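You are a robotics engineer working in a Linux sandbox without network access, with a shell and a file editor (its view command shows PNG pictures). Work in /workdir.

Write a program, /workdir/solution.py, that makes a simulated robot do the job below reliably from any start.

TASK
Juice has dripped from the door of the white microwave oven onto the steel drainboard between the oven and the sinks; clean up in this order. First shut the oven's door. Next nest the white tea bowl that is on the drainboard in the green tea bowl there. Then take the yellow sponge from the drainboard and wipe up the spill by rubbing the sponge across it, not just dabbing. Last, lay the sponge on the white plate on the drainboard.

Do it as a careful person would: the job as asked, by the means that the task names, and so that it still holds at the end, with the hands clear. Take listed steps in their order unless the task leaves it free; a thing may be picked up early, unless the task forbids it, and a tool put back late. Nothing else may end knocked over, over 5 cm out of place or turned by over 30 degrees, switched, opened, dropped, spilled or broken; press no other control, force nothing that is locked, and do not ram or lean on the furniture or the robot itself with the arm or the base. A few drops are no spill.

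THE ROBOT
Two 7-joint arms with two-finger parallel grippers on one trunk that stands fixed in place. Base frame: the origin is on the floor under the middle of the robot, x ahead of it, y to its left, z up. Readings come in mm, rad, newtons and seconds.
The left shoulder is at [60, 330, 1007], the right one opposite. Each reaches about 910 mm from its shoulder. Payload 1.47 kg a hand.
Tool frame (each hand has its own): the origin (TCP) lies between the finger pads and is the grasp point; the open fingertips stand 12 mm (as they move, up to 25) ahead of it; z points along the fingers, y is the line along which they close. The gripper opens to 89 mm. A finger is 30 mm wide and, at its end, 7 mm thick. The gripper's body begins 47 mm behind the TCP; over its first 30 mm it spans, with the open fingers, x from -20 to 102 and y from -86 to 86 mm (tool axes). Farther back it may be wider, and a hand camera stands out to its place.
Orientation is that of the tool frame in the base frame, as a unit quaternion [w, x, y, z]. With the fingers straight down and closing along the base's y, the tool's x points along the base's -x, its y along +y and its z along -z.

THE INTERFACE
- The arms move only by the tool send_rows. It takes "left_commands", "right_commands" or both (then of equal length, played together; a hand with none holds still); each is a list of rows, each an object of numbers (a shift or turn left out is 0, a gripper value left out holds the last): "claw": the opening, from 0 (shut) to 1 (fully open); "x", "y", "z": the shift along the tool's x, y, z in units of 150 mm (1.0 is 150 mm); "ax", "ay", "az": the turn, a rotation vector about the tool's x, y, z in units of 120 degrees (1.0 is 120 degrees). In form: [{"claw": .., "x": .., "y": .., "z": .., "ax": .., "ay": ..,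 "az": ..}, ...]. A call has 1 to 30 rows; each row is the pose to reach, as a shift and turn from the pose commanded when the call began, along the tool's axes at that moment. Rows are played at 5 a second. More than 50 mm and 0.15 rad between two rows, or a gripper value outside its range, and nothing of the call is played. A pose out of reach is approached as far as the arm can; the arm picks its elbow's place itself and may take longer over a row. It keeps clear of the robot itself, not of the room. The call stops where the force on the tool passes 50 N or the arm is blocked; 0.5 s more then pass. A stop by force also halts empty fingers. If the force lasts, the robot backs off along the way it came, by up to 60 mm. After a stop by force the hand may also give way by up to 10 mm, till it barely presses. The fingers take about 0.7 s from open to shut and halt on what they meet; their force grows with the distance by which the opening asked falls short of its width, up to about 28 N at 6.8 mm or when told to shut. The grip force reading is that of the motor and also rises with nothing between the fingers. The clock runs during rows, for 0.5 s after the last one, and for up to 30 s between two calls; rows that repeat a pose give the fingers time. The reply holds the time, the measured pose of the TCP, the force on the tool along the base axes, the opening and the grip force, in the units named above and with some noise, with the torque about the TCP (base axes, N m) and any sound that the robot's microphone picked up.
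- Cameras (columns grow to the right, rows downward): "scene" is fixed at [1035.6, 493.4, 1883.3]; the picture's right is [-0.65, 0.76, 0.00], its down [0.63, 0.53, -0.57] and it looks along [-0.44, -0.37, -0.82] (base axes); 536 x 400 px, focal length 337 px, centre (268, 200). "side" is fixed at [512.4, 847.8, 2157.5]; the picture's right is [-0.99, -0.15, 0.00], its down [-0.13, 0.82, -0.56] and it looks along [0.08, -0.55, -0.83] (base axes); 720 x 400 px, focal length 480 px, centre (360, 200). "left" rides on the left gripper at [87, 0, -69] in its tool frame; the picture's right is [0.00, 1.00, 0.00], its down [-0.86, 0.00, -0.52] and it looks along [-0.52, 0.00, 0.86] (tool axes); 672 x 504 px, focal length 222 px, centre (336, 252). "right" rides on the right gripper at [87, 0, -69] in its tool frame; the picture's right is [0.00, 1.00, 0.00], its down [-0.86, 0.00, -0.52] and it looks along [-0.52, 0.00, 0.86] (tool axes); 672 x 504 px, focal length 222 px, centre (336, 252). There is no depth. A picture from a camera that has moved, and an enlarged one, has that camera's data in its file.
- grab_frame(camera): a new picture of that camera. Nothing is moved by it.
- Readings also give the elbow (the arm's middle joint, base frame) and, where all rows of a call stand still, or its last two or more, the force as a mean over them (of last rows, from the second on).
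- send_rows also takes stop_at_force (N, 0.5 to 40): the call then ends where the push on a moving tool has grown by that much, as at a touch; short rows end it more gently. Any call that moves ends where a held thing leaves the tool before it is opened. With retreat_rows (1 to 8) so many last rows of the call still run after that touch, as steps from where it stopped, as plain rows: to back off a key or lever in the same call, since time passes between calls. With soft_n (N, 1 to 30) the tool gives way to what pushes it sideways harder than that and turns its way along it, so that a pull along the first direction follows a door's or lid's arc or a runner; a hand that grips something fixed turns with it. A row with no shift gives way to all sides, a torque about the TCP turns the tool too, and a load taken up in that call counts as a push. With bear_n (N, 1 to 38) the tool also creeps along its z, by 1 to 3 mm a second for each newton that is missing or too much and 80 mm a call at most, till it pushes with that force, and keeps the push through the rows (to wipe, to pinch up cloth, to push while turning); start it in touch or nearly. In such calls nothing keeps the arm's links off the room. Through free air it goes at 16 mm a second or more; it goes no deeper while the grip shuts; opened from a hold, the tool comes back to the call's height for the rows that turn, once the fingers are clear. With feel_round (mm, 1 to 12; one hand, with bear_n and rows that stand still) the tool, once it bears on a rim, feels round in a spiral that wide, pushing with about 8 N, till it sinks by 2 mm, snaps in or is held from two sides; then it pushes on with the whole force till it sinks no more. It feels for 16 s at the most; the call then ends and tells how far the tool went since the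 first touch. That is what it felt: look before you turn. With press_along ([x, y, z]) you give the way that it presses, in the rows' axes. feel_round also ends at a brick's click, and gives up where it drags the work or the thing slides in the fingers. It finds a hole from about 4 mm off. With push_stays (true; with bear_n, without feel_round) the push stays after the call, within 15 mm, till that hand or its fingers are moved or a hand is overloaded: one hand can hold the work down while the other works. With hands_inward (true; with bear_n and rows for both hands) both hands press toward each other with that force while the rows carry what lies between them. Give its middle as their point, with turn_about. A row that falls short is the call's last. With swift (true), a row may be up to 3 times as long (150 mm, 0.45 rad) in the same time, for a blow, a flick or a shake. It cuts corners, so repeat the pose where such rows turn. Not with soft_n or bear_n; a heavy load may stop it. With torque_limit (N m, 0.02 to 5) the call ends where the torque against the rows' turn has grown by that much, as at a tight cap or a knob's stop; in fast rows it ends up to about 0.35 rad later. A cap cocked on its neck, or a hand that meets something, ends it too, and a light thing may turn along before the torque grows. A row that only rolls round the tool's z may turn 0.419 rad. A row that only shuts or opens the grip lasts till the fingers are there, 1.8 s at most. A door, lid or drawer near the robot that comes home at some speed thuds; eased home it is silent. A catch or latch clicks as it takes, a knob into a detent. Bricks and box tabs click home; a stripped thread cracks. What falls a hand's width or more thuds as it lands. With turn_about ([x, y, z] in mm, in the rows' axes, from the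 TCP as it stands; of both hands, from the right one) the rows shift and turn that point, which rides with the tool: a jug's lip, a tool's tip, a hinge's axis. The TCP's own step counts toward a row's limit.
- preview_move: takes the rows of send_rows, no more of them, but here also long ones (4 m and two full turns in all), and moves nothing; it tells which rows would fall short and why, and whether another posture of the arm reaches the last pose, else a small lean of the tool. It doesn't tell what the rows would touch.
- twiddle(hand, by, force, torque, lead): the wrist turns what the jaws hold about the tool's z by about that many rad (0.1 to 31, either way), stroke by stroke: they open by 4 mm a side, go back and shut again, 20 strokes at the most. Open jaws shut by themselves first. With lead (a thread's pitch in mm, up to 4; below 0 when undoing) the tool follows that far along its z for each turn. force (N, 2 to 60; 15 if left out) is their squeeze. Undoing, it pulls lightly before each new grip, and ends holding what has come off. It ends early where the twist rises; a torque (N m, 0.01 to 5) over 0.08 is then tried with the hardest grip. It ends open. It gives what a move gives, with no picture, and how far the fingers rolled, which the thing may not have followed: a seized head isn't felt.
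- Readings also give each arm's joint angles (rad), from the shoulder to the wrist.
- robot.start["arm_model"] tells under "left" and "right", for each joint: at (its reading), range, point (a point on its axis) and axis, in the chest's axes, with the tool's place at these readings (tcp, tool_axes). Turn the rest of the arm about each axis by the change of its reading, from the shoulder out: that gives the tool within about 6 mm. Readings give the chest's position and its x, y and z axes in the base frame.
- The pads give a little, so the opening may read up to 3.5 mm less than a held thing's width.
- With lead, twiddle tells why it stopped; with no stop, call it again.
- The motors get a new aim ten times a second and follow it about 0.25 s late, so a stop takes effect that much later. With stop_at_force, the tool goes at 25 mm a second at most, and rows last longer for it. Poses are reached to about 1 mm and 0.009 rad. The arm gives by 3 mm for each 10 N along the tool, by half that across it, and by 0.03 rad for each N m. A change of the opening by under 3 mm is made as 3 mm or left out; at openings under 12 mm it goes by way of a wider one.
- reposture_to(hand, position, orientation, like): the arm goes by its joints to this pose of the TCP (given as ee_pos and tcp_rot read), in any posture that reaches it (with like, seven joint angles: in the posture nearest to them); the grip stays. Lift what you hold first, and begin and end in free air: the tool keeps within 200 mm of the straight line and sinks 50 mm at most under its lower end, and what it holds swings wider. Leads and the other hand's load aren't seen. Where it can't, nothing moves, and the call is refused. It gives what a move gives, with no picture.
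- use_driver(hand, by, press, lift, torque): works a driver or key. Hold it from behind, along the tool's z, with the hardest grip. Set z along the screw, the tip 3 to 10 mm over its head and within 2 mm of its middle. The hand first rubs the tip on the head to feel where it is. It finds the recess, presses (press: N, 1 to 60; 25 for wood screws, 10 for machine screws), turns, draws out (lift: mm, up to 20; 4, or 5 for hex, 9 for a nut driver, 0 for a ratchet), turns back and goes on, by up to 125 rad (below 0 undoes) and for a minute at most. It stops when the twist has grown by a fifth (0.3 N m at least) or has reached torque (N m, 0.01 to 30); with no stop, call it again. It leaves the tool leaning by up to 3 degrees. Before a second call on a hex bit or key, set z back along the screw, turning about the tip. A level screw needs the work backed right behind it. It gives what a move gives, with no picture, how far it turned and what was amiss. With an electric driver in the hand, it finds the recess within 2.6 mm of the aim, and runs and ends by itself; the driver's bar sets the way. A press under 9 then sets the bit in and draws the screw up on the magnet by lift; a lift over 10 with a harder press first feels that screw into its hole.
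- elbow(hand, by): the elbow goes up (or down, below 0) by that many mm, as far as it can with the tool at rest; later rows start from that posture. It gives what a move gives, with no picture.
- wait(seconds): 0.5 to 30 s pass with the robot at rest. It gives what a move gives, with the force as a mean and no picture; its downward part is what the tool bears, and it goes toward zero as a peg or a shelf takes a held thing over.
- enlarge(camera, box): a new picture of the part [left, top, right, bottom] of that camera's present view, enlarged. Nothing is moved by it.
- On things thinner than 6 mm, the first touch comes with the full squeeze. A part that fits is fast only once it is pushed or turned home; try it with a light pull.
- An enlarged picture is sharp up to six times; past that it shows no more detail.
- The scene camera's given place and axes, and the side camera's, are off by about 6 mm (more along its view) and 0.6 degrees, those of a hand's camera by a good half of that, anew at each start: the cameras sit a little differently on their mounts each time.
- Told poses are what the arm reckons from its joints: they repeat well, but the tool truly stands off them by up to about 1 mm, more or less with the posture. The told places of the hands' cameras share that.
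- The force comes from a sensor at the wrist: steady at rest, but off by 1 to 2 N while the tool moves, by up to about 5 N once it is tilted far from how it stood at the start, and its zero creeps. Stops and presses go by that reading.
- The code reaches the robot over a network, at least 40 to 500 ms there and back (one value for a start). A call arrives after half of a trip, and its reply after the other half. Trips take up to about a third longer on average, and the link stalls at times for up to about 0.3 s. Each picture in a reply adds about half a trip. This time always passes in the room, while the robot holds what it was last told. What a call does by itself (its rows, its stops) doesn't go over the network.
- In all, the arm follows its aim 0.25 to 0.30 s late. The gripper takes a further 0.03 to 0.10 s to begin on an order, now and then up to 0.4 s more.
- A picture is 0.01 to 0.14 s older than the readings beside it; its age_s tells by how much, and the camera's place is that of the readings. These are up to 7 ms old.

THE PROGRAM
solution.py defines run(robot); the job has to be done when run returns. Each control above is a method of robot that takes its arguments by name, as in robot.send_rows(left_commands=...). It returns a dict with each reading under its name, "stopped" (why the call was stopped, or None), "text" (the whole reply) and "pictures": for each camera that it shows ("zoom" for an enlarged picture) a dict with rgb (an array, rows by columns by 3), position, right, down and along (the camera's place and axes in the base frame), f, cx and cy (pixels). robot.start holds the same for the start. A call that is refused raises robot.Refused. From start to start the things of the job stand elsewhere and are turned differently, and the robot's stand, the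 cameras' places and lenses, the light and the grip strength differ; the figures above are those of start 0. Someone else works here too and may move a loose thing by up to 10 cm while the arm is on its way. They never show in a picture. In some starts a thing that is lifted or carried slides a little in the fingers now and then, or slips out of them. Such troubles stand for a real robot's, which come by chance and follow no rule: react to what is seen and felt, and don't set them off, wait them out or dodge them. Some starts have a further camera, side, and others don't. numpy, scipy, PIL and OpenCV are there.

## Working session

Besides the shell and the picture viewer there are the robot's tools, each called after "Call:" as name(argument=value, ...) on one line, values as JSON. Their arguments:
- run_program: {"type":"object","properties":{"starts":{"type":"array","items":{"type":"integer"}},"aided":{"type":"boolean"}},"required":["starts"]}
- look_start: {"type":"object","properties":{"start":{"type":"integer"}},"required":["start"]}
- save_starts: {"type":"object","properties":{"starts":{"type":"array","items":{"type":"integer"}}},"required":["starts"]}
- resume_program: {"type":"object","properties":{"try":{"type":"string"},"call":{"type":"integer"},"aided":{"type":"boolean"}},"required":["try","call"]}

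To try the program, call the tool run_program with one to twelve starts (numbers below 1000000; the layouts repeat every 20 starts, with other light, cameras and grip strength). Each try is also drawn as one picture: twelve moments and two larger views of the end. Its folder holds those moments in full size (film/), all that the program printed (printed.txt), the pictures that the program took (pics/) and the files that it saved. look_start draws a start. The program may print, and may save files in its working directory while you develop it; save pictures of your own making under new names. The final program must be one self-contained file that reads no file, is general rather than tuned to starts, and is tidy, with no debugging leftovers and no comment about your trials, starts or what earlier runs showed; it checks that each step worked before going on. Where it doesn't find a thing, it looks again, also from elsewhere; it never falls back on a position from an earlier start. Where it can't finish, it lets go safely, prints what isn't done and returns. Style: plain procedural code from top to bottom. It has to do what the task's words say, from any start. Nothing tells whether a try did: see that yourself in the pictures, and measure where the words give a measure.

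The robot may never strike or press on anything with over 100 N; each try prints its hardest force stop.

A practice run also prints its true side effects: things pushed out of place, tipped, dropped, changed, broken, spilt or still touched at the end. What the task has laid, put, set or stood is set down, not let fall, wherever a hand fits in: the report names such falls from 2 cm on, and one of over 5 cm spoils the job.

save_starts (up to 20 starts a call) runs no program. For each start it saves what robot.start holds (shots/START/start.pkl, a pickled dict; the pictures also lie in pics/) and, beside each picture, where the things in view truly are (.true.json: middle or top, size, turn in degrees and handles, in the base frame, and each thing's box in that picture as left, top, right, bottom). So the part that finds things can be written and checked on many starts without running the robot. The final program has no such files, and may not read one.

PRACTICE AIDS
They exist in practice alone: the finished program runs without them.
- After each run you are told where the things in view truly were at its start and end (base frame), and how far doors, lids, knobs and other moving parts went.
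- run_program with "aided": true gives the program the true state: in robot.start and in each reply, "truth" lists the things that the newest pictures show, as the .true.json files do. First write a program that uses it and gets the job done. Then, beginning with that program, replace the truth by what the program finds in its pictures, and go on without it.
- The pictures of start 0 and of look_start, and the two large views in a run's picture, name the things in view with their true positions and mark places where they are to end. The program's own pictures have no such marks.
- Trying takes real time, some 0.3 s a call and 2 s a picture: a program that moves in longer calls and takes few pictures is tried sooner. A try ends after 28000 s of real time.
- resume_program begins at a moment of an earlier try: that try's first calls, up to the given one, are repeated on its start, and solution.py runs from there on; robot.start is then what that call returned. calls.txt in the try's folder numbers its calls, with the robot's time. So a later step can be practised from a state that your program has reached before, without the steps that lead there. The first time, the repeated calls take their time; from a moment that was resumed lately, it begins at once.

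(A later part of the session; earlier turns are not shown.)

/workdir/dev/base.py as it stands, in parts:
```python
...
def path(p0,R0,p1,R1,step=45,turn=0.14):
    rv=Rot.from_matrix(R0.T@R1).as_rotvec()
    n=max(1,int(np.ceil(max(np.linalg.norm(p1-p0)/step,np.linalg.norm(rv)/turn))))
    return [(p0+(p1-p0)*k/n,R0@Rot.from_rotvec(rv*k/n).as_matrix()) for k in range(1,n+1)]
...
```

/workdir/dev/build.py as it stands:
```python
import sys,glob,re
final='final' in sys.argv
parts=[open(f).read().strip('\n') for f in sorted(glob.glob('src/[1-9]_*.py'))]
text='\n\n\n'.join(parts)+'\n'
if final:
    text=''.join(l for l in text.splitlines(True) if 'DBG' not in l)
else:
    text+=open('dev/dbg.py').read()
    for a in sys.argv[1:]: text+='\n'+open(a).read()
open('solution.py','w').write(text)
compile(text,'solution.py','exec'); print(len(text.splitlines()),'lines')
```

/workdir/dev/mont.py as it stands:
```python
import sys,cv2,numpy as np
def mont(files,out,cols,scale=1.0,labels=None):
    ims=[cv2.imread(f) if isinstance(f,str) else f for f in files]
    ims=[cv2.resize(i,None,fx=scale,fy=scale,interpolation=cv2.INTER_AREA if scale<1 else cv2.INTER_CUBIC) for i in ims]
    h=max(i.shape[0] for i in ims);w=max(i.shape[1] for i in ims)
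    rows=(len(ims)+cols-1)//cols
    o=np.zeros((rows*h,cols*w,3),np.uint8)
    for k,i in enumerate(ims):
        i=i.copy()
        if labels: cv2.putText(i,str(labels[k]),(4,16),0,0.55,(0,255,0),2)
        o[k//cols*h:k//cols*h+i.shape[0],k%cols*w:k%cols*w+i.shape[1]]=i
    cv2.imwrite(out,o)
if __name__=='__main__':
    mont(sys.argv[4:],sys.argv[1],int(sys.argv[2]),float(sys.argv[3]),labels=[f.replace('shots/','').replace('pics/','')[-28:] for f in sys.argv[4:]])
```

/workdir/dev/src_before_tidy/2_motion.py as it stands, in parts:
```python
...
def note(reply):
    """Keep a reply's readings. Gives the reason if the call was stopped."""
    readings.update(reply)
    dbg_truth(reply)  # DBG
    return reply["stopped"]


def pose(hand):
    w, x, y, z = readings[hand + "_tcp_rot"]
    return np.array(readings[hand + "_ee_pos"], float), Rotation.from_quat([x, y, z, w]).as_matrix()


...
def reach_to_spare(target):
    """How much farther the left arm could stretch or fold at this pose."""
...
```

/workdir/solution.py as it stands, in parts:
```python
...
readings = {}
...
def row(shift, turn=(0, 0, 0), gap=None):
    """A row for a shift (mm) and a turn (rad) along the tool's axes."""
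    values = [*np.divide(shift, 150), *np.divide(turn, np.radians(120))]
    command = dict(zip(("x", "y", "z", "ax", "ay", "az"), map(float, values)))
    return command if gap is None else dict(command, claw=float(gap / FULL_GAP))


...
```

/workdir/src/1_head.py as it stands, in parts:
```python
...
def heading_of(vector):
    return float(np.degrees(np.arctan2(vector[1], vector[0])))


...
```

View /workdir/runs/015_start109/film.png

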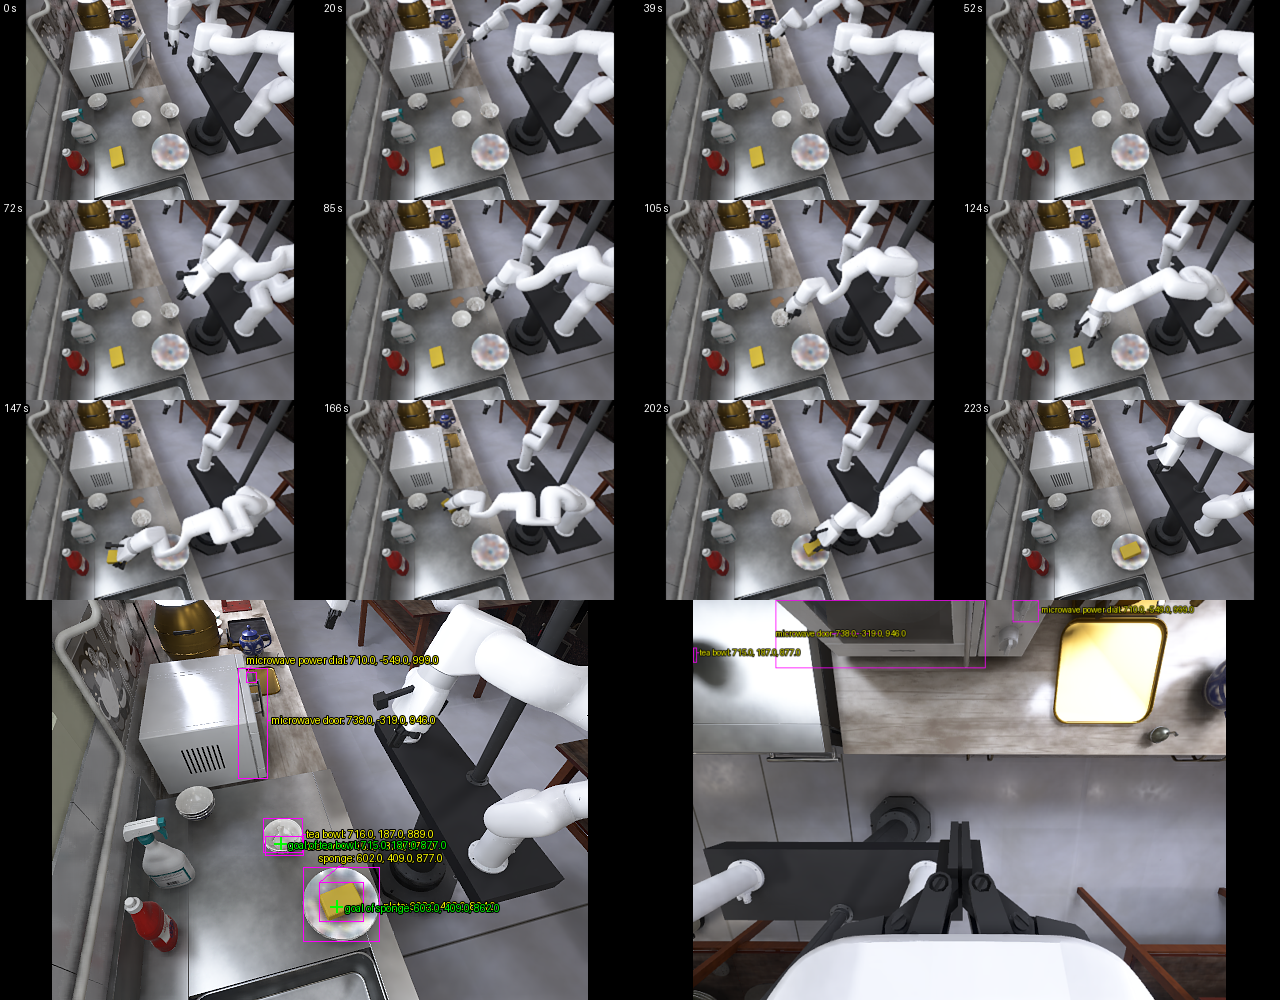

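```bash
cd /workdir && cat > dev/ba.py <<'E'
import sys,glob,cv2,re
sys.path.insert(0,'dev')
from mont import mont
ims=[];labs=[]
for d in sys.argv[2:]:
    L=sorted(glob.glob(d+'/pics/*_left.png'),key=lambda f:int(f.split('/')[-1].split('_')[0]))
    for f,t in ((L[4],'before'),(L[-1],'after')):
        ims.append(cv2.imread(f)[20:300,130:550]); labs.append(d.split('start')[-1]+' '+t)
mont(ims,sys.argv[1],4,1.0,labs)
E
python3 dev/ba.py dev/ba015.png runs/015_start10*
```

```text
(no output)
```

View /workdir/dev/ba015.png

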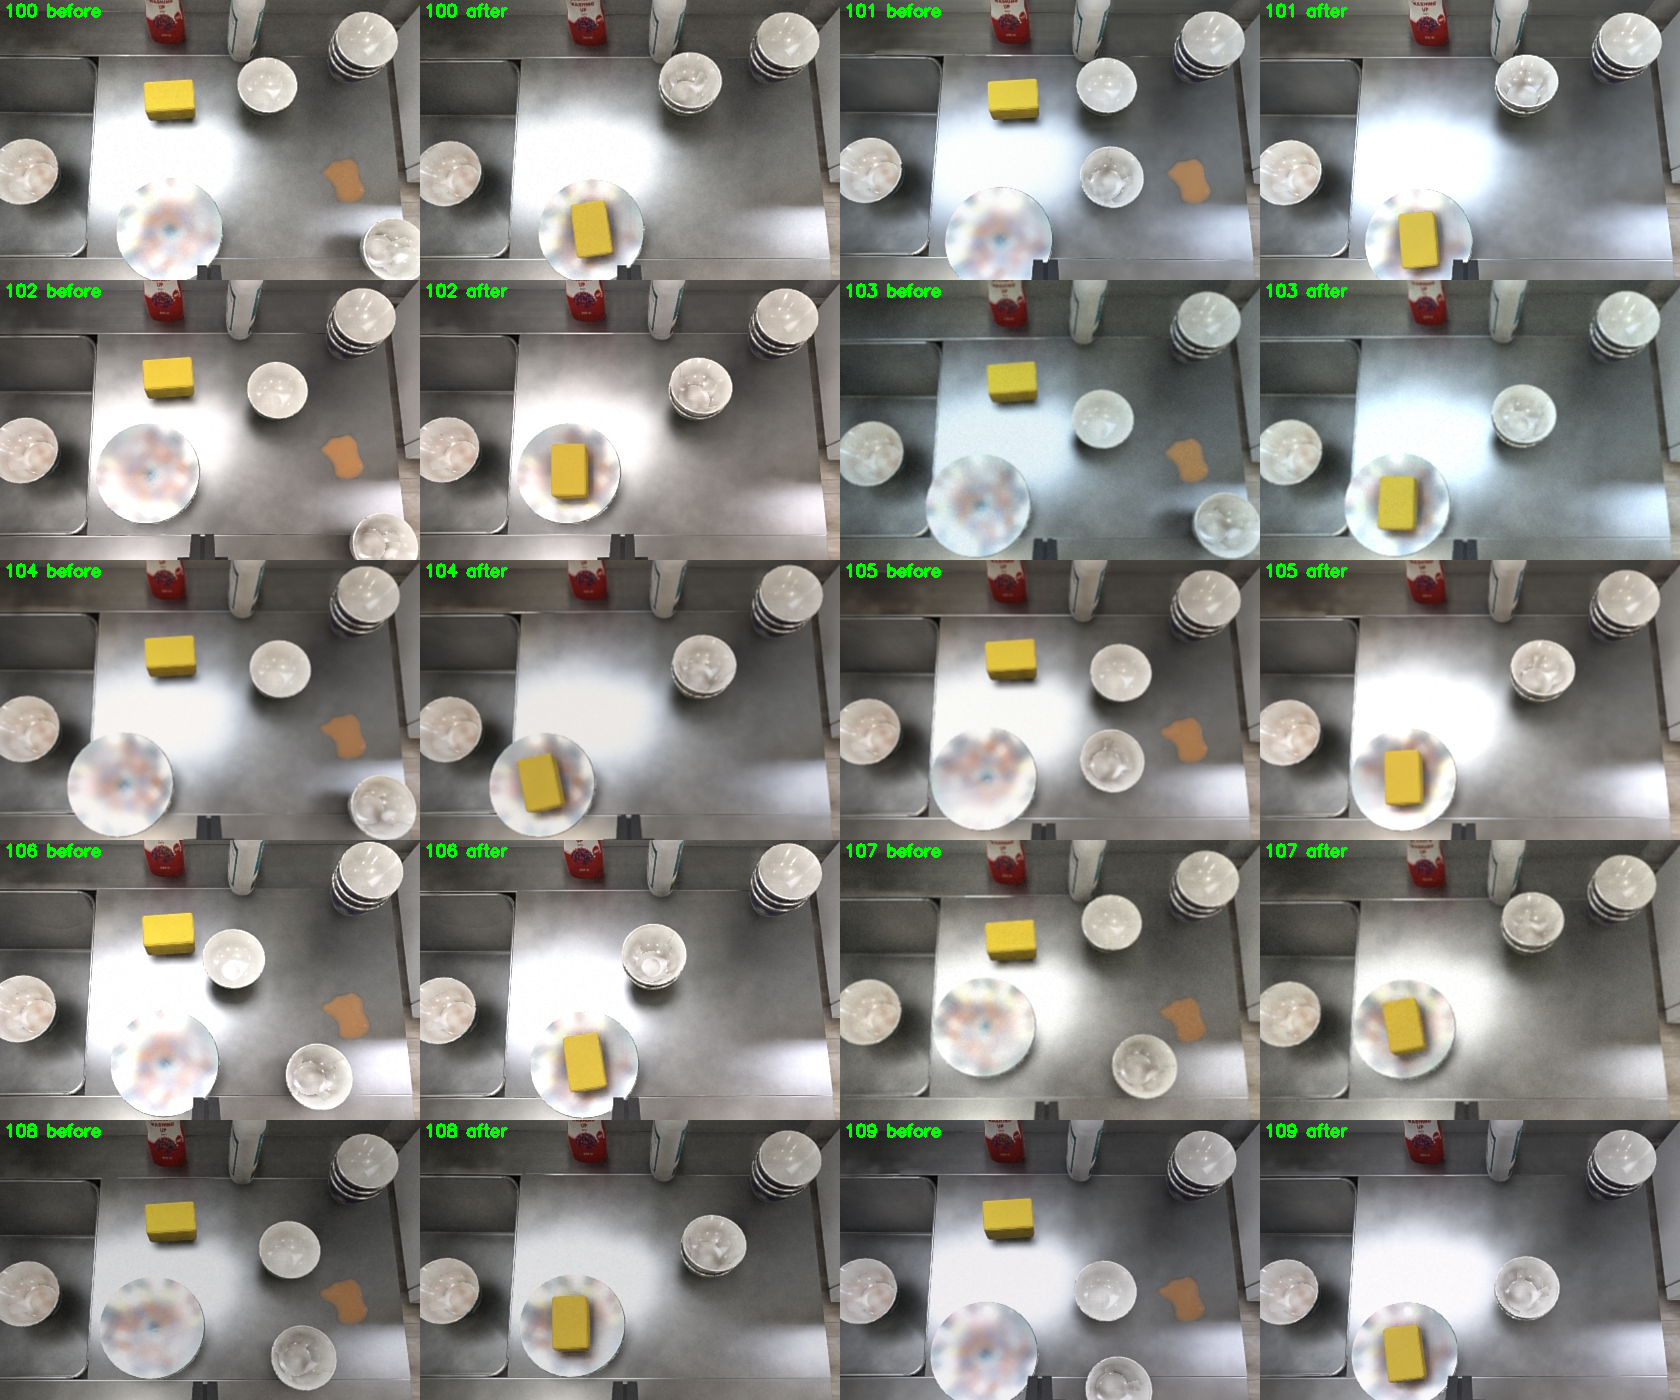

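Call:
run_program(starts=[110,111,112,113,114,115,116,117,118,119])

```text
start 110: the program ran to its end; ended at 134 s after 74 calls; force stops 0; side effects: none; picture: runs/016_start110/film.png
truly, at the start (base frame, mm): microwave door middle [650.0, -303.0, 946.0], turned to 30.0 degrees (shut 0.0, open 100.0); tea bowl middle [593.0, 137.0, 877.0], turned -148.0 degrees; tea bowl middle [757.0, 213.0, 877.0], turned -85.0 degrees; sponge middle [880.0, 370.0, 868.0]; plate middle [618.0, 433.0, 864.0], turned -30.0 degrees; microwave power dial middle [710.0, -548.0, 999.0], turned to 180.0 degrees (shut 0.0, open 180.0); microwave timer dial middle [710.0, -548.0, 902.0], turned to 0.0 degrees (shut 0.0, open 300.0)
truly, at the end (base frame, mm): microwave door middle [738.0, -319.0, 946.0], turned to -0.0 degrees (shut 0.0, open 100.0); tea bowl middle [755.0, 213.0, 891.0], turned -138.0 degrees; tea bowl middle [757.0, 213.0, 877.0], turned -85.0 degrees; sponge middle [897.0, 200.0, 868.0]; plate middle [618.0, 433.0, 864.0], turned -30.0 degrees; microwave power dial middle [710.0, -548.0, 999.0], turned to 180.0 degrees (shut 0.0, open 180.0)
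truly, parts that move: microwave door turns from 0 (shut) to 100 (open) degrees: 30 at the start, -0 to 30 on the way, -0 at the end; microwave power dial turns from 0 (shut) to 180 (open) degrees: 180 at the start, 180 to 180 on the way, 180 at the end; microwave timer dial turns from 0 (shut) to 300 (open) degrees: 0 at the start, 0 to 0 on the way, 0 at the end; microwave turntable turns from 0 (shut) to 90 (open) degrees: 0 at the start, 0 to 0 on the way, 0 at the end; samovar switch turns from 0 (shut) to 90 (open) degrees: 0 at the start, 0 to 0 on the way, 0 at the end; samovar tap key turns from 0 (shut) to 90 (open) degrees: 0 at the start, 0 to 0 on the way, 0 at the end; glasswasher start button slides from 0 (shut) to 2 (open) mm: -0 at the start, -0 to -0 on the way, -0 at the end; glasswasher program dial turns from 0 (shut) to 240 (open) degrees: 0 at the start, 0 to 0 on the way, 0 at the end
Done: shut the oven's door
Done: nest the tea bowls
Not done: wipe up the juice and lay the sponge on the plate (the left hand was stopped on its way (out of reach))

start 111: the program ran to its end; ended at 203 s after 98 calls; force stops 0; side effects: none; picture: runs/016_start111/film.png
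truly, at the start (base frame, mm): microwave door middle [650.0, -353.0, 946.0], turned to 30.0 degrees (shut 0.0, open 100.0); tea bowl middle [552.0, 13.0, 877.0], turned -63.0 degrees; tea bowl middle [773.0, 89.0, 877.0], turned -94.0 degrees; sponge middle [880.0, 320.0, 868.0]; plate middle [630.0, 281.0, 864.0], turned 80.0 degrees
truly, at the end (base frame, mm): microwave door middle [738.0, -369.0, 946.0], turned to -0.0 degrees (shut 0.0, open 100.0); tea bowl middle [772.0, 89.0, 889.0], turned -54.0 degrees; tea bowl middle [773.0, 89.0, 877.0], turned -93.0 degrees; sponge middle [629.0, 281.0, 877.0]; plate middle [630.0, 281.0, 864.0], turned 80.0 degrees; microwave power dial middle [710.0, -599.0, 999.0], turned to 180.0 degrees (shut 0.0, open 180.0)
truly, parts that move: microwave door turns from 0 (shut) to 100 (open) degrees: 30 at the start, -0 to 30 on the way, -0 at the end; microwave power dial turns from 0 (shut) to 180 (open) degrees: 180 at the start, 180 to 180 on the way, 180 at the end; microwave timer dial turns from 0 (shut) to 300 (open) degrees: 0 at the start, 0 to 0 on the way, 0 at the end; microwave turntable turns from 0 (shut) to 90 (open) degrees: 0 at the start, 0 to 0 on the way, 0 at the end; samovar switch turns from 0 (shut) to 90 (open) degrees: 0 at the start, 0 to 0 on the way, 0 at the end; samovar tap key turns from 0 (shut) to 90 (open) degrees: 0 at the start, 0 to 0 on the way, 0 at the end; glasswasher start button slides from 0 (shut) to 2 (open) mm: -0 at the start, -0 to -0 on the way, -0 at the end; glasswasher program dial turns from 0 (shut) to 240 (open) degrees: 0 at the start, 0 to 0 on the way, 0 at the end
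Done: shut the oven's door
Done: nest the tea bowls
Done: wipe up the juice and lay the sponge on the plate

start 112: the program ran to its end; ended at 179 s after 99 calls; force stops 0; side effects: none; picture: runs/016_start112/film.png
truly, at the start (base frame, mm): microwave door middle [650.0, -303.0, 946.0], turned to 30.0 degrees (shut 0.0, open 100.0); tea bowl middle [570.0, 131.0, 877.0], turned 136.0 degrees; tea bowl middle [789.0, 134.0, 877.0], turned -8.0 degrees; sponge middle [880.0, 370.0, 868.0]; plate middle [611.0, 430.0, 864.0], turned -61.0 degrees; microwave power dial middle [710.0, -549.0, 999.0], turned to 180.0 degrees (shut 0.0, open 180.0); microwave timer dial middle [710.0, -549.0, 902.0], turned to 0.0 degrees (shut 0.0, open 300.0)
truly, at the end (base frame, mm): microwave door middle [738.0, -319.0, 946.0], turned to -0.0 degrees (shut 0.0, open 100.0); tea bowl middle [788.0, 134.0, 889.0], turned 137.0 degrees; tea bowl middle [789.0, 134.0, 877.0], turned -8.0 degrees; sponge middle [611.0, 432.0, 877.0]; plate middle [611.0, 430.0, 864.0], turned -61.0 degrees; microwave power dial middle [710.0, -549.0, 999.0], turned to 180.0 degrees (shut 0.0, open 180.0)
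truly, parts that move: microwave door turns from 0 (shut) to 100 (open) degrees: 30 at the start, -0 to 30 on the way, -0 at the end; microwave power dial turns from 0 (shut) to 180 (open) degrees: 180 at the start, 180 to 180 on the way, 180 at the end; microwave timer dial turns from 0 (shut) to 300 (open) degrees: 0 at the start, 0 to 0 on the way, 0 at the end; microwave turntable turns from 0 (shut) to 90 (open) degrees: 0 at the start, 0 to 0 on the way, 0 at the end; samovar switch turns from 0 (shut) to 90 (open) degrees: 0 at the start, 0 to 0 on the way, 0 at the end; samovar tap key turns from 0 (shut) to 90 (open) degrees: 0 at the start, 0 to 0 on the way, 0 at the end; glasswasher start button slides from 0 (shut) to 2 (open) mm: -0 at the start, -0 to -0 on the way, -0 at the end; glasswasher program dial turns from 0 (shut) to 240 (open) degrees: 0 at the start, 0 to 0 on the way, 0 at the end
Done: shut the oven's door
Done: nest the tea bowls
Done: wipe up the juice and lay the sponge on the plate

start 113: the program ran to its end; ended at 182 s after 96 calls; force stops 0; side effects: none; picture: runs/016_start113/film.png
truly, at the start (base frame, mm): microwave door middle [650.0, -303.0, 946.0], turned to 30.0 degrees (shut 0.0, open 100.0); tea bowl middle [568.0, 84.0, 877.0], turned 112.0 degrees; tea bowl middle [830.0, 160.0, 877.0], turned -102.0 degrees; sponge middle [880.0, 370.0, 868.0]; plate middle [617.0, 276.0, 864.0], turned -179.0 degrees; microwave power dial middle [710.0, -549.0, 999.0], turned to 180.0 degrees (shut 0.0, open 180.0)
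truly, at the end (base frame, mm): microwave door middle [738.0, -319.0, 946.0], turned to -0.0 degrees (shut 0.0, open 100.0); tea bowl middle [829.0, 161.0, 889.0], turned 115.0 degrees; tea bowl middle [830.0, 160.0, 877.0], turned -102.0 degrees; sponge middle [620.0, 274.0, 877.0]; plate middle [617.0, 276.0, 864.0], turned -179.0 degrees; microwave power dial middle [710.0, -549.0, 999.0], turned to 180.0 degrees (shut 0.0, open 180.0)
truly, parts that move: microwave door turns from 0 (shut) to 100 (open) degrees: 30 at the start, -0 to 30 on the way, -0 at the end; microwave power dial turns from 0 (shut) to 180 (open) degrees: 180 at the start, 180 to 180 on the way, 180 at the end; microwave timer dial turns from 0 (shut) to 300 (open) degrees: 0 at the start, 0 to 0 on the way, 0 at the end; microwave turntable turns from 0 (shut) to 90 (open) degrees: 0 at the start, 0 to 0 on the way, 0 at the end; samovar switch turns from 0 (shut) to 90 (open) degrees: 0 at the start, 0 to 0 on the way, 0 at the end; samovar tap key turns from 0 (shut) to 90 (open) degrees: 0 at the start, 0 to 0 on the way, 0 at the end; glasswasher start button slides from 0 (shut) to 2 (open) mm: -0 at the start, -0 to -0 on the way, -0 at the end; glasswasher program dial turns from 0 (shut) to 240 (open) degrees: 0 at the start, 0 to 0 on the way, 0 at the end
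Done: shut the oven's door
Done: nest the tea bowls
Done: wipe up the juice and lay the sponge on the plate

start 114: the program ran to its end; ended at 181 s after 100 calls; force stops 0; side effects: none; picture: runs/016_start114/film.png
truly, at the start (base frame, mm): microwave door middle [650.0, -253.0, 946.0], turned to 30.0 degrees (shut 0.0, open 100.0); tea bowl middle [578.0, 181.0, 877.0], turned 135.0 degrees; tea bowl middle [830.0, 210.0, 877.0], turned -102.0 degrees; sponge middle [880.0, 420.0, 868.0]; plate middle [634.0, 434.0, 864.0], turned 35.0 degrees; microwave power dial middle [710.0, -499.0, 999.0], turned to 180.0 degrees (shut 0.0, open 180.0); microwave timer dial middle [710.0, -499.0, 902.0], turned to 0.0 degrees (shut 0.0, open 300.0)
truly, at the end (base frame, mm): microwave door middle [738.0, -269.0, 946.0], turned to -0.0 degrees (shut 0.0, open 100.0); tea bowl middle [830.0, 210.0, 889.0], turned 143.0 degrees; tea bowl middle [830.0, 210.0, 877.0], turned -103.0 degrees; sponge middle [634.0, 436.0, 877.0]; plate middle [634.0, 434.0, 864.0], turned 35.0 degrees; microwave power dial middle [710.0, -499.0, 999.0], turned to 180.0 degrees (shut 0.0, open 180.0); microwave timer dial middle [710.0, -499.0, 902.0], turned to 0.0 degrees (shut 0.0, open 300.0)
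truly, parts that move: microwave door turns from 0 (shut) to 100 (open) degrees: 30 at the start, -0 to 30 on the way, -0 at the end; microwave power dial turns from 0 (shut) to 180 (open) degrees: 180 at the start, 180 to 180 on the way, 180 at the end; microwave timer dial turns from 0 (shut) to 300 (open) degrees: 0 at the start, 0 to 0 on the way, 0 at the end; microwave turntable turns from 0 (shut) to 90 (open) degrees: 0 at the start, 0 to 0 on the way, 0 at the end; samovar switch turns from 0 (shut) to 90 (open) degrees: 0 at the start, 0 to 0 on the way, 0 at the end; samovar tap key turns from 0 (shut) to 90 (open) degrees: 0 at the start, 0 to 0 on the way, 0 at the end; glasswasher start button slides from 0 (shut) to 2 (open) mm: -0 at the start, -0 to -0 on the way, -0 at the end; glasswasher program dial turns from 0 (shut) to 240 (open) degrees: 0 at the start, 0 to 0 on the way, 0 at the end
Done: shut the oven's door
Done: nest the tea bowls
Done: wipe up the juice and lay the sponge on the plate

start 115: the program ran to its end; ended at 185 s after 101 calls; force stops 0; side effects: none; picture: runs/016_start115/film.png
truly, at the start (base frame, mm): microwave door middle [650.0, -303.0, 946.0], turned to 30.0 degrees (shut 0.0, open 100.0); tea bowl middle [649.0, 137.0, 877.0], turned 173.0 degrees; tea bowl middle [830.0, 160.0, 877.0], turned -102.0 degrees; sponge middle [880.0, 370.0, 868.0]; plate middle [620.0, 412.0, 864.0], turned -142.0 degrees; microwave power dial middle [710.0, -549.0, 999.0], turned to 180.0 degrees (shut 0.0, open 180.0); microwave timer dial middle [710.0, -549.0, 902.0], turned to 0.0 degrees (shut 0.0, open 300.0)
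truly, at the end (base frame, mm): microwave door middle [738.0, -319.0, 946.0], turned to -0.0 degrees (shut 0.0, open 100.0); tea bowl middle [830.0, 160.0, 889.0], turned -179.0 degrees; tea bowl middle [830.0, 160.0, 877.0], turned -102.0 degrees; sponge middle [621.0, 413.0, 877.0]; plate middle [620.0, 412.0, 864.0], turned -142.0 degrees; microwave power dial middle [710.0, -549.0, 999.0], turned to 180.0 degrees (shut 0.0, open 180.0)
truly, parts that move: microwave door turns from 0 (shut) to 100 (open) degrees: 30 at the start, -0 to 30 on the way, -0 at the end; microwave power dial turns from 0 (shut) to 180 (open) degrees: 180 at the start, 180 to 180 on the way, 180 at the end; microwave timer dial turns from 0 (shut) to 300 (open) degrees: 0 at the start, 0 to 0 on the way, 0 at the end; microwave turntable turns from 0 (shut) to 90 (open) degrees: 0 at the start, 0 to 0 on the way, 0 at the end; samovar switch turns from 0 (shut) to 90 (open) degrees: 0 at the start, 0 to 0 on the way, 0 at the end; samovar tap key turns from 0 (shut) to 90 (open) degrees: 0 at the start, 0 to 0 on the way, 0 at the end; glasswasher start button slides from 0 (shut) to 2 (open) mm: -0 at the start, -0 to -0 on the way, -0 at the end; spray bottle trigger turns from 0 (shut) to 20 (open) degrees: -0 at the start, -0 to -0 on the way, -0 at the end
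Done: shut the oven's door
Done: nest the tea bowls
Done: wipe up the juice and lay the sponge on the plate

start 116: the program ran to its end; ended at 184 s after 95 calls; force stops 0; side effects: none; picture: runs/016_start116/film.png
truly, at the start (base frame, mm): microwave door middle [650.0, -353.0, 946.0], turned to 30.0 degrees (shut 0.0, open 100.0); tea bowl middle [568.0, -88.0, 877.0], turned 28.0 degrees; tea bowl middle [886.0, 180.0, 877.0], turned 80.0 degrees; sponge middle [880.0, 320.0, 868.0]; plate middle [604.0, 335.0, 864.0], turned 152.0 degrees; microwave power dial middle [710.0, -599.0, 999.0], turned to 180.0 degrees (shut 0.0, open 180.0)
truly, at the end (base frame, mm): microwave door middle [738.0, -369.0, 946.0], turned to -0.0 degrees (shut 0.0, open 100.0); tea bowl middle [883.0, 180.0, 891.0], turned 53.0 degrees; tea bowl middle [886.0, 180.0, 877.0], turned 80.0 degrees; sponge middle [605.0, 333.0, 877.0]; plate middle [604.0, 335.0, 864.0], turned 152.0 degrees; microwave power dial middle [710.0, -599.0, 999.0], turned to 180.0 degrees (shut 0.0, open 180.0)
truly, parts that move: microwave door turns from 0 (shut) to 100 (open) degrees: 30 at the start, -0 to 30 on the way, -0 at the end; microwave power dial turns from 0 (shut) to 180 (open) degrees: 180 at the start, 180 to 180 on the way, 180 at the end; water heater switch turns from 0 (shut) to 90 (open) degrees: 0 at the start, 0 to 0 on the way, 0 at the end; microwave timer dial turns from 0 (shut) to 300 (open) degrees: 0 at the start, 0 to 0 on the way, 0 at the end; microwave turntable turns from 0 (shut) to 90 (open) degrees: 0 at the start, 0 to 0 on the way, 0 at the end; samovar switch turns from 0 (shut) to 90 (open) degrees: 0 at the start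, 0 to 0 on the way, 0 at the end; samovar tap key turns from 0 (shut) to 90 (open) degrees: 0 at the start, 0 to 0 on the way, 0 at the end; glasswasher start button slides from 0 (shut) to 2 (open) mm: -0 at the start, -0 to -0 on the way, -0 at the end
Done: shut the oven's door
Done: nest the tea bowls
Done: wipe up the juice and lay the sponge on the plate

start 117: the program ran to its end; ended at 225 s after 100 calls; force stops 0; side effects: none; picture: runs/016_start117/film.png
truly, at the start (base frame, mm): microwave door middle [650.0, -303.0, 946.0], turned to 30.0 degrees (shut 0.0, open 100.0); tea bowl middle [578.0, 122.0, 877.0], turned 147.0 degrees; tea bowl middle [846.0, 226.0, 877.0], turned -174.0 degrees; sponge middle [880.0, 370.0, 868.0]; plate middle [614.0, 393.0, 864.0], turned -145.0 degrees; microwave power dial middle [710.0, -549.0, 999.0], turned to 180.0 degrees (shut 0.0, open 180.0); microwave timer dial middle [710.0, -549.0, 902.0], turned to 0.0 degrees (shut 0.0, open 300.0)
truly, at the end (base frame, mm): microwave door middle [738.0, -319.0, 946.0], turned to -0.0 degrees (shut 0.0, open 100.0); tea bowl middle [846.0, 226.0, 889.0], turned 154.0 degrees; tea bowl middle [846.0, 226.0, 877.0], turned -175.0 degrees; sponge middle [614.0, 393.0, 877.0]; plate middle [614.0, 393.0, 864.0], turned -145.0 degrees; microwave power dial middle [710.0, -549.0, 999.0], turned to 180.0 degrees (shut 0.0, open 180.0)
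truly, parts that move: microwave door turns from 0 (shut) to 100 (open) degrees: 30 at the start, 0 to 30 on the way, -0 at the end; microwave power dial turns from 0 (shut) to 180 (open) degrees: 180 at the start, 180 to 180 on the way, 180 at the end; microwave timer dial turns from 0 (shut) to 300 (open) degrees: 0 at the start, 0 to 0 on the way, 0 at the end; microwave turntable turns from 0 (shut) to 90 (open) degrees: 0 at the start, 0 to 0 on the way, 0 at the end; samovar switch turns from 0 (shut) to 90 (open) degrees: 0 at the start, 0 to 0 on the way, 0 at the end; samovar tap key turns from 0 (shut) to 90 (open) degrees: 0 at the start, 0 to 0 on the way, 0 at the end; glasswasher start button slides from 0 (shut) to 2 (open) mm: -0 at the start, -0 to -0 on the way, -0 at the end; glasswasher program dial turns from 0 (shut) to 240 (open) degrees: 0 at the start, 0 to 0 on the way, 0 at the end
Done: shut the oven's door
Done: nest the tea bowls
Done: wipe up the juice and lay the sponge on the plate

start 118: the program ran to its end; ended at 217 s after 98 calls; force stops 0; side effects: none; picture: runs/016_start118/film.png
truly, at the start (base frame, mm): microwave door middle [650.0, -303.0, 946.0], turned to 30.0 degrees (shut 0.0, open 100.0); tea bowl middle [562.0, 20.0, 877.0], turned 164.0 degrees; tea bowl middle [728.0, 160.0, 877.0], turned 4.0 degrees; sponge middle [880.0, 370.0, 868.0]; plate middle [700.0, 368.0, 864.0], turned 77.0 degrees; microwave power dial middle [710.0, -549.0, 999.0], turned to 180.0 degrees (shut 0.0, open 180.0)
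truly, at the end (base frame, mm): microwave door middle [738.0, -319.0, 946.0], turned to -0.0 degrees (shut 0.0, open 100.0); tea bowl middle [728.0, 161.0, 889.0], turned -177.0 degrees; tea bowl middle [728.0, 160.0, 877.0], turned 4.0 degrees; sponge middle [701.0, 369.0, 877.0]; plate middle [700.0, 368.0, 864.0], turned 77.0 degrees; microwave power dial middle [710.0, -549.0, 999.0], turned to 180.0 degrees (shut 0.0, open 180.0)
truly, parts that move: microwave door turns from 0 (shut) to 100 (open) degrees: 30 at the start, -0 to 30 on the way, -0 at the end; microwave power dial turns from 0 (shut) to 180 (open) degrees: 180 at the start, 180 to 180 on the way, 180 at the end; microwave timer dial turns from 0 (shut) to 300 (open) degrees: 0 at the start, 0 to 0 on the way, 0 at the end; microwave turntable turns from 0 (shut) to 90 (open) degrees: 0 at the start, 0 to 0 on the way, 0 at the end; samovar switch turns from 0 (shut) to 90 (open) degrees: 0 at the start, 0 to 0 on the way, 0 at the end; samovar tap key turns from 0 (shut) to 90 (open) degrees: 0 at the start, 0 to 0 on the way, 0 at the end; glasswasher start button slides from 0 (shut) to 2 (open) mm: -0 at the start, -0 to -0 on the way, -0 at the end; glasswasher program dial turns from 0 (shut) to 240 (open) degrees: 0 at the start, 0 to 0 on the way, 0 at the end
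Done: shut the oven's door
Done: nest the tea bowls
Done: wipe up the juice and lay the sponge on the plate

start 119: the program ran to its end; ended at 206 s after 105 calls; force stops 0; side effects: none; picture: runs/016_start119/film.png
truly, at the start (base frame, mm): microwave door middle [650.0, -303.0, 946.0], turned to 30.0 degrees (shut 0.0, open 100.0); tea bowl middle [575.0, 83.0, 877.0], turned -176.0 degrees; tea bowl middle [792.0, 154.0, 877.0], turned 55.0 degrees; sponge middle [880.0, 370.0, 868.0]; plate middle [636.0, 420.0, 864.0], turned 73.0 degrees; microwave power dial middle [710.0, -549.0, 999.0], turned to 180.0 degrees (shut 0.0, open 180.0); microwave timer dial middle [710.0, -549.0, 902.0], turned to 0.0 degrees (shut 0.0, open 300.0)
truly, at the end (base frame, mm): microwave door middle [738.0, -319.0, 946.0], turned to -0.0 degrees (shut 0.0, open 100.0); tea bowl middle [791.0, 154.0, 889.0], turned -164.0 degrees; tea bowl middle [792.0, 154.0, 877.0], turned 55.0 degrees; sponge middle [637.0, 419.0, 877.0]; plate middle [636.0, 420.0, 864.0], turned 73.0 degrees; microwave power dial middle [710.0, -549.0, 999.0], turned to 180.0 degrees (shut 0.0, open 180.0)
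truly, parts that move: microwave door turns from 0 (shut) to 100 (open) degrees: 30 at the start, 0 to 30 on the way, -0 at the end; microwave power dial turns from 0 (shut) to 180 (open) degrees: 180 at the start, 180 to 180 on the way, 180 at the end; microwave timer dial turns from 0 (shut) to 300 (open) degrees: 0 at the start, 0 to 0 on the way, 0 at the end; microwave turntable turns from 0 (shut) to 90 (open) degrees: 0 at the start, 0 to 0 on the way, 0 at the end; samovar switch turns from 0 (shut) to 90 (open) degrees: 0 at the start, 0 to 0 on the way, 0 at the end; samovar tap key turns from 0 (shut) to 90 (open) degrees: 0 at the start, 0 to 0 on the way, 0 at the end; glasswasher start button slides from 0 (shut) to 2 (open) mm: -0 at the start, -0 to -0 on the way, -0 at the end; glasswasher program dial turns from 0 (shut) to 240 (open) degrees: 0 at the start, 0 to 0 on the way, 0 at the end
Done: shut the oven's door
Done: nest the tea bowls
Done: wipe up the juice and lay the sponge on the plate
```

View /workdir/runs/016_start110/film.png

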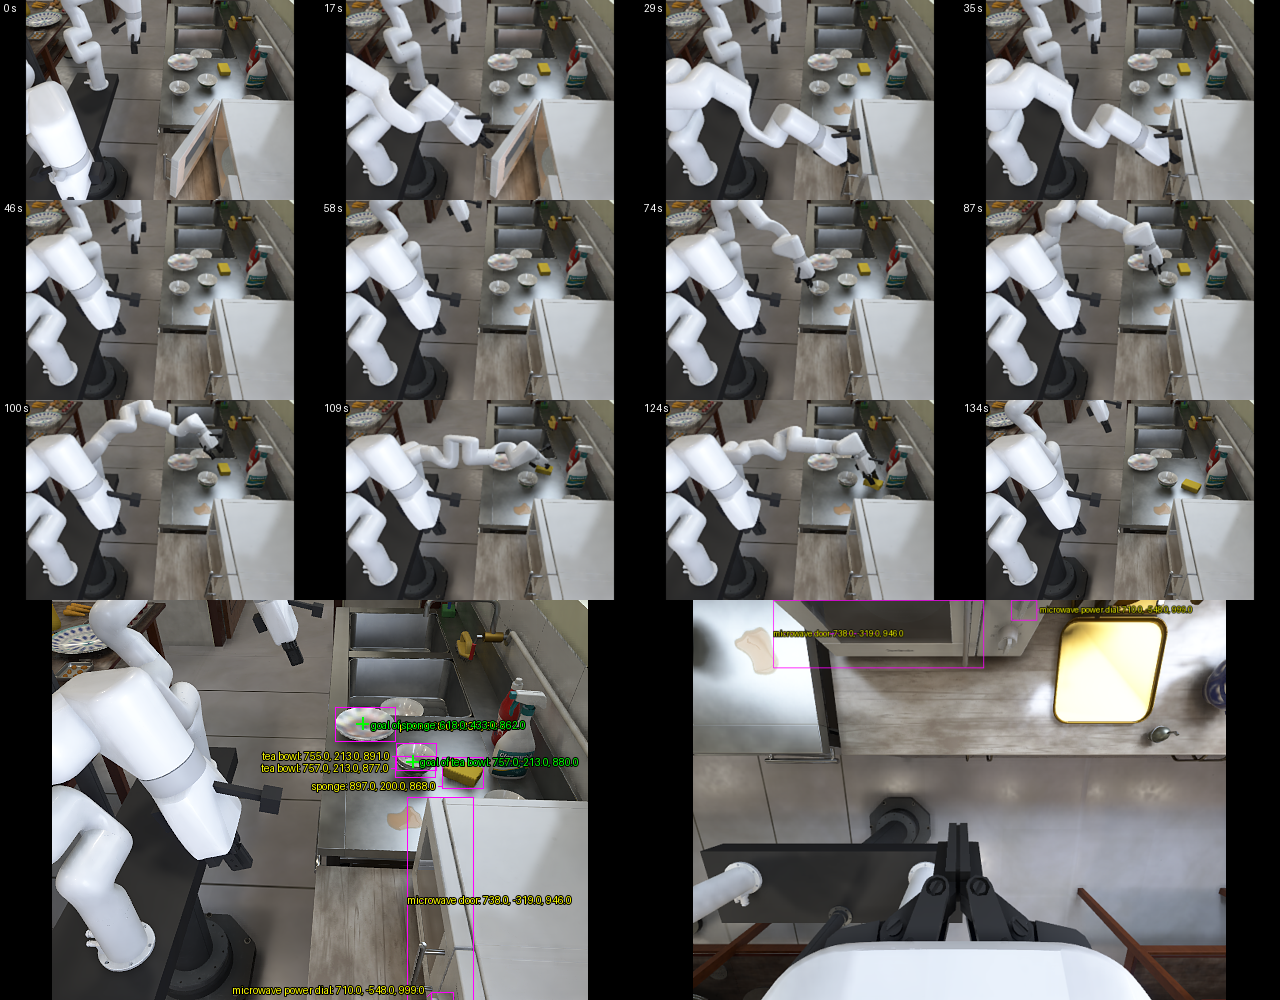

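```bash
cd /workdir && tail -32 runs/016_start110/calls.txt | cut -c1-260; ls runs/016_start110/pics | grep png | tail -8
```

```text
43 75.2 s send_rows
44 75.3 s grab_frame
45 77.4 s send_rows
46 77.5 s grab_frame
47 80.2 s send_rows
48 80.2 s grab_frame
49 83.7 s send_rows
50 85.1 s send_rows
51 86.8 s send_rows
52 88.0 s send_rows
53 92.1 s send_rows
54 92.2 s grab_frame
55 94.7 s send_rows
56 94.7 s grab_frame
57 99.6 s send_rows
58 99.6 s grab_frame
59 101.8 s send_rows
60 104.4 s send_rows
61 109.3 s send_rows
62 110.4 s send_rows
63 111.8 s send_rows
64 114.2 s send_rows
65 114.3 s grab_frame
66 115.7 s send_rows
67 118.4 s send_rows
68 120.0 s send_rows
69 121.1 s send_rows
70 123.9 s send_rows
71 125.5 s send_rows
72 126.8 s send_rows
73 128.4 s send_rows
74 133.8 s send_rows
050_left.png
055_left.png
057_left.png
060_left.png
068_left.png
070_left.png
073_left.png
081_left.png
```

```bash
cd /workdir && python3 dev/build.py
```

```text
1264 lines
```

Call:
run_program(starts=[110], aided=true)

```text
start 110: the program ran to its end; ended at 129 s after 74 calls; force stops 0; side effects: none; picture: runs/017_start110/film.png
truly, at the start (base frame, mm): microwave door middle [650.0, -303.0, 946.0], turned to 30.0 degrees (shut 0.0, open 100.0); tea bowl middle [593.0, 137.0, 877.0], turned -148.0 degrees; tea bowl middle [757.0, 213.0, 877.0], turned -85.0 degrees; sponge middle [880.0, 370.0, 868.0]; plate middle [618.0, 433.0, 864.0], turned -30.0 degrees; microwave power dial middle [710.0, -548.0, 999.0], turned to 180.0 degrees (shut 0.0, open 180.0); microwave timer dial middle [710.0, -548.0, 902.0], turned to 0.0 degrees (shut 0.0, open 300.0)
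truly, at the end (base frame, mm): microwave door middle [738.0, -319.0, 946.0], turned to -0.0 degrees (shut 0.0, open 100.0); tea bowl middle [756.0, 213.0, 891.0], turned -136.0 degrees; tea bowl middle [757.0, 213.0, 877.0], turned -85.0 degrees; sponge middle [899.0, 202.0, 868.0]; plate middle [618.0, 433.0, 864.0], turned -30.0 degrees; spray bottle trigger middle [993.0, 220.0, 1075.0], turned to -0.0 degrees (shut 0.0, open 20.0); spray bottle middle [1030.0, 220.0, 985.0], turned 0.0 degrees; tea bowl middle [960.0, 0.0, 901.0], turned 58.0 degrees; tea bowl middle [960.0, 0.0, 889.0], turned 59.0 degrees; tea bowl middle [960.0, 0.0, 877.0], turned -157.0 degrees; washing-up liquid middle [1050.0, 380.0, 962.0], turned -90.0 degrees; microwave power dial middle [710.0, -548.0, 999.0], turned to 180.0 degrees (shut 0.0, open 180.0)
truly, parts that move: microwave door turns from 0 (shut) to 100 (open) degrees: 30 at the start, -0 to 30 on the way, -0 at the end; microwave power dial turns from 0 (shut) to 180 (open) degrees: 180 at the start, 180 to 180 on the way, 180 at the end; microwave timer dial turns from 0 (shut) to 300 (open) degrees: 0 at the start, 0 to 0 on the way, 0 at the end; microwave turntable turns from 0 (shut) to 90 (open) degrees: 0 at the start, 0 to 0 on the way, 0 at the end; samovar switch turns from 0 (shut) to 90 (open) degrees: 0 at the start, 0 to 0 on the way, 0 at the end; samovar tap key turns from 0 (shut) to 90 (open) degrees: 0 at the start, 0 to 0 on the way, 0 at the end; glasswasher start button slides from 0 (shut) to 2 (open) mm: -0 at the start, -0 to -0 on the way, -0 at the end; glasswasher program dial turns from 0 (shut) to 240 (open) degrees: 0 at the start, 0 to 0 on the way, 0 at the end
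Not done: wipe up the juice and lay the sponge on the plate (the left hand was stopped on its way (out of reach))
The left hand could not be taken clear: the left hand was stopped on its way (out of reach)
```

```bash
cd /workdir && tail -32 runs/017_start110/log.txt | cut -c1-260
```

```text
  77.1 DBG rim 55.5 [751.1 210.6 904.6] 0.88
  80.0    TRUTH t 80.0 tea bowl [752.0, 212.0, 940.0] yaw -138.0 tilt 1 tcp [697. 220. 974.]
  80.0 DBG held [750.7 210.  966.2  -0.    0.4] 0.99 off [ 0.8  1.9 -0.1] 4.4
  80.0 DBG rim 55.5 [755.7 212.5 902.9] 0.88
  83.3    TRUTH t 83.3 tea bowl [757.0, 213.0, 896.0] yaw -137.0 tilt 2 tcp [701. 222. 931.]
  83.3 DBG inside [701.4 222.4 931.3] [701.7 222.8 930.6] [ 0.3  0.4 -0.9]
  84.8    TRUTH t 84.8 tea bowl [756.0, 213.0, 891.0] yaw -136.0 tilt 3 tcp [701. 222. 931.]
  87.7 DBG true [([756.0, 213.0, 891.0], 3), ([757.0, 213.0, 877.0], 0)]
  94.2 DBG rim 97.0 [617.2 434.2 881.1] 0.88
  94.2 DBG rim 55.5 [755.2 215.  917. ] 0.91
  94.2 DBG rim 55.5 [953.3   6.7 928.2] 0.82
  94.2 DBG shades [0.0, -0.03] [1.05, 1.98]
  94.2 DBG sponge [880.1 372.2 867.5  93.7   0.    0. ] 1.93 [36, 36]
  94.2 DBG juice 2723 1.0 [[645.9911448761293, -47.38543638835981], [787.9911448761293, 90.6145636116402]]
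  94.2 DBG survey [] True
  94.2 Done: nest the tea bowls
  94.2 DBG take [880.1 372.2 867.5] -86.3134975490476 -117.44013803658436 30
  94.2 DBG turn (11.25, (array([880.1, 372.2, 885. ]), -34.18313118193581), (array([880.1, 372.2, 885. ]), 40.07760155228774))
  99.4 DBG sponge [880.3 370.6 867.5  94.3   0.    0. ] 0.33 [36]
  99.4 DBG turn (11.25, (array([880.3, 370.6, 885. ]), -33.93161714355216), (array([880.3, 370.6, 885. ]), 39.59641769546769))
 111.7 DBG take [880.3 370.6 867.5] -12.167599724042233 12.0 40
 113.7 DBG sponge [881.  370.7 867.5 165.6  -0.    0. ] 0.37 [36]
 119.6    TRUTH t 119.6 sponge [883.0, 370.0, 868.0] yaw None tilt None tcp [878. 371. 892.]
 120.6    TRUTH t 120.6 sponge [882.0, 370.0, 875.0] yaw None tilt None tcp [876. 371. 901.]
 120.6 DBG carry 15 [901. 190. 905.] [779.  62. 905.]
 123.4    TRUTH t 123.4 sponge [903.0, 198.0, 894.0] yaw None tilt None tcp [898. 201. 921.]
 123.4 DBG short [898.  201.4 920.7] [779.4  61.7 904.9]
 125.1    TRUTH t 125.1 sponge [899.0, 202.0, 868.0] yaw None tilt None tcp [898. 202. 921.]
 127.5 DBG short [893.9 201.5 964.3] [ 450.   131.1 1100. ]
 127.5 Not done: wipe up the juice and lay the sponge on the plate (the left hand was stopped on its way (out of reach))
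 128.7 DBG short [892.3 201.3 978.2] [ 420.  200. 1220.]
 128.7 The left hand could not be taken clear: the left hand was stopped on its way (out of reach)
```

```bash
cd /workdir && tail -8 runs/017_start110/calls.txt && cat > dev/t110.py <<'E'
def run(robot):
    note(robot.start)
    P=builtins.print
    P(readings['text'][:1500])
    P('spare',reach_to_spare(pose('left')), heading_of(pose('left')[1][:,2]))
    P(robot.start.get('arm_model',{}).get('left',{}).get('range'))
    for d in ((0,0,40),(-30,0,0),(0,-30,0),(0,30,0),(30,0,0)):
        ax=pose('left')[1]
        P(d,robot.preview_move(left_commands=[row(ax.T@np.array(d,float)*k/2) for k in (1,2)])['text'][:600])
E
python3 dev/build.py dev/t110.py
```

```text
67 117.9 s send_rows
68 119.6 s send_rows
69 120.6 s send_rows
70 123.4 s send_rows
71 125.1 s send_rows
72 126.4 s send_rows
73 127.5 s send_rows
74 128.7 s send_rows
1274 lines
```

Call:
resume_program(try="017_start110", call=70)

```text
start 110: the program ran to its end; ended at 124 s after 5 calls; force stops 0; side effects: sponge is still touched; picture: runs/018_start110/film.png
truly, at the start (base frame, mm): microwave door middle [650.0, -303.0, 946.0], turned to 30.0 degrees (shut 0.0, open 100.0); tea bowl middle [593.0, 137.0, 877.0], turned -148.0 degrees; tea bowl middle [757.0, 213.0, 877.0], turned -85.0 degrees; sponge middle [880.0, 370.0, 868.0]; plate middle [618.0, 433.0, 864.0], turned -30.0 degrees; microwave power dial middle [710.0, -548.0, 999.0], turned to 180.0 degrees (shut 0.0, open 180.0); microwave timer dial middle [710.0, -548.0, 902.0], turned to 0.0 degrees (shut 0.0, open 300.0)
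truly, at the end (base frame, mm): microwave door middle [738.0, -319.0, 946.0], turned to -0.0 degrees (shut 0.0, open 100.0); tea bowl middle [756.0, 213.0, 891.0], turned -136.0 degrees; tea bowl middle [757.0, 213.0, 877.0], turned -85.0 degrees; sponge middle [903.0, 199.0, 894.0]; plate middle [618.0, 433.0, 864.0], turned -30.0 degrees; spray bottle middle [1030.0, 220.0, 985.0], turned 0.0 degrees; spray bottle trigger middle [993.0, 220.0, 1075.0], turned to -0.0 degrees (shut 0.0, open 20.0); tea bowl middle [960.0, 0.0, 901.0], turned 58.0 degrees; tea bowl middle [960.0, 0.0, 889.0], turned 59.0 degrees; tea bowl middle [960.0, 0.0, 877.0], turned -157.0 degrees; washing-up liquid middle [1050.0, 380.0, 962.0], turned -90.0 degrees; microwave power dial middle [710.0, -548.0, 999.0], turned to 180.0 degrees (shut 0.0, open 180.0)
truly, parts that move: microwave door turns from 0 (shut) to 100 (open) degrees: 30 at the start, -0 to 30 on the way, -0 at the end; microwave power dial turns from 0 (shut) to 180 (open) degrees: 180 at the start, 180 to 180 on the way, 180 at the end; microwave timer dial turns from 0 (shut) to 300 (open) degrees: 0 at the start, 0 to 0 on the way, 0 at the end; microwave turntable turns from 0 (shut) to 90 (open) degrees: 0 at the start, 0 to 0 on the way, 0 at the end; samovar switch turns from 0 (shut) to 90 (open) degrees: 0 at the start, 0 to 0 on the way, 0 at the end; samovar tap key turns from 0 (shut) to 90 (open) degrees: 0 at the start, 0 to 0 on the way, 0 at the end; glasswasher program dial turns from 0 (shut) to 240 (open) degrees: 0 at the start, 0 to 0 on the way, 0 at the end; spray bottle trigger turns from 0 (shut) to 20 (open) degrees: -0 at the start, -0 to -0 on the way, -0 at the end
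clock: 123.4
left_ee_pos: [897.9, 201.5, 920.7]
left_tcp_rot: [0.101, 0.9, -0.272, 0.327]
left_contact_force: [0.2, -0.2, -0.3]
left_ft_torque: [0.01, -0.01, 0.01]
left_finger_gap: 42.0
left_grasp_force: 5.9
left_joint angles: [0.164, 1.349, -0.545, 0.326, 0.99, 0.956, -0.749]
left_elbow: [355.9, 309.1, 1028.2]
left hand out of reach, approached as far as the arm can: row 9 (row 9: the arm is stretched; short by 12.0 mm and 0.017 rad)
right_ee_pos: [401.1, -450.4, 1219.9]
right_tcp_rot: [-0.003, 0.985, 0.001, 0.173]
right_contact_force: [0.3, 0.2, 0.3]
right_ft_torque: [-0.03, 0.04, -0.02]
right_finger_gap: 0.0
right_grasp_force: 21.4
right_joint angles: [-0.061, -0.572, -0.225, 1.922, -0.023, 1.447, -0.274]
right_elbow: [-56.0, -335.0, 1281.0]
left joints allow a turn about the tool's z of: [2.269, -3.84]
chest position: [-0.1, -0.1, 1007.0]
chest axes: [[1.0, 0.0, 0.0], [0.0, 1.0, 0.0], [0.0, 0.0, 1.0]]
spare -9.26590598335531 -33.980254775565406
[[-3.05433, 3.05433], [-2.02458, 2.05949], [-3.05433, 3.05433], [-0.05236, 3.15905], [-3.05433, 3.05433], [-1.65806, 3.10669], [-3.05433, 3.05433]]
(0, 0, 40) left hand would fall short: row 2 (row 2: the arm is stretched; short by 11.0 mm and 0.0 rad; no clear posture reaches the last pose from here; it does with the tool turned by [0.035, -0.471, 0.244] rad about the base axes)
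(-30, 0, 0) every row is in reach
(0, -30, 0) every row is in reach
(0, 30, 0) every row is in reach
(30, 0, 0) left hand would fall short: row 1, 2 (row 1: the arm is stretched; short by 14.0 mm and 0.0 rad; no clear posture reaches the last pose from here)
```

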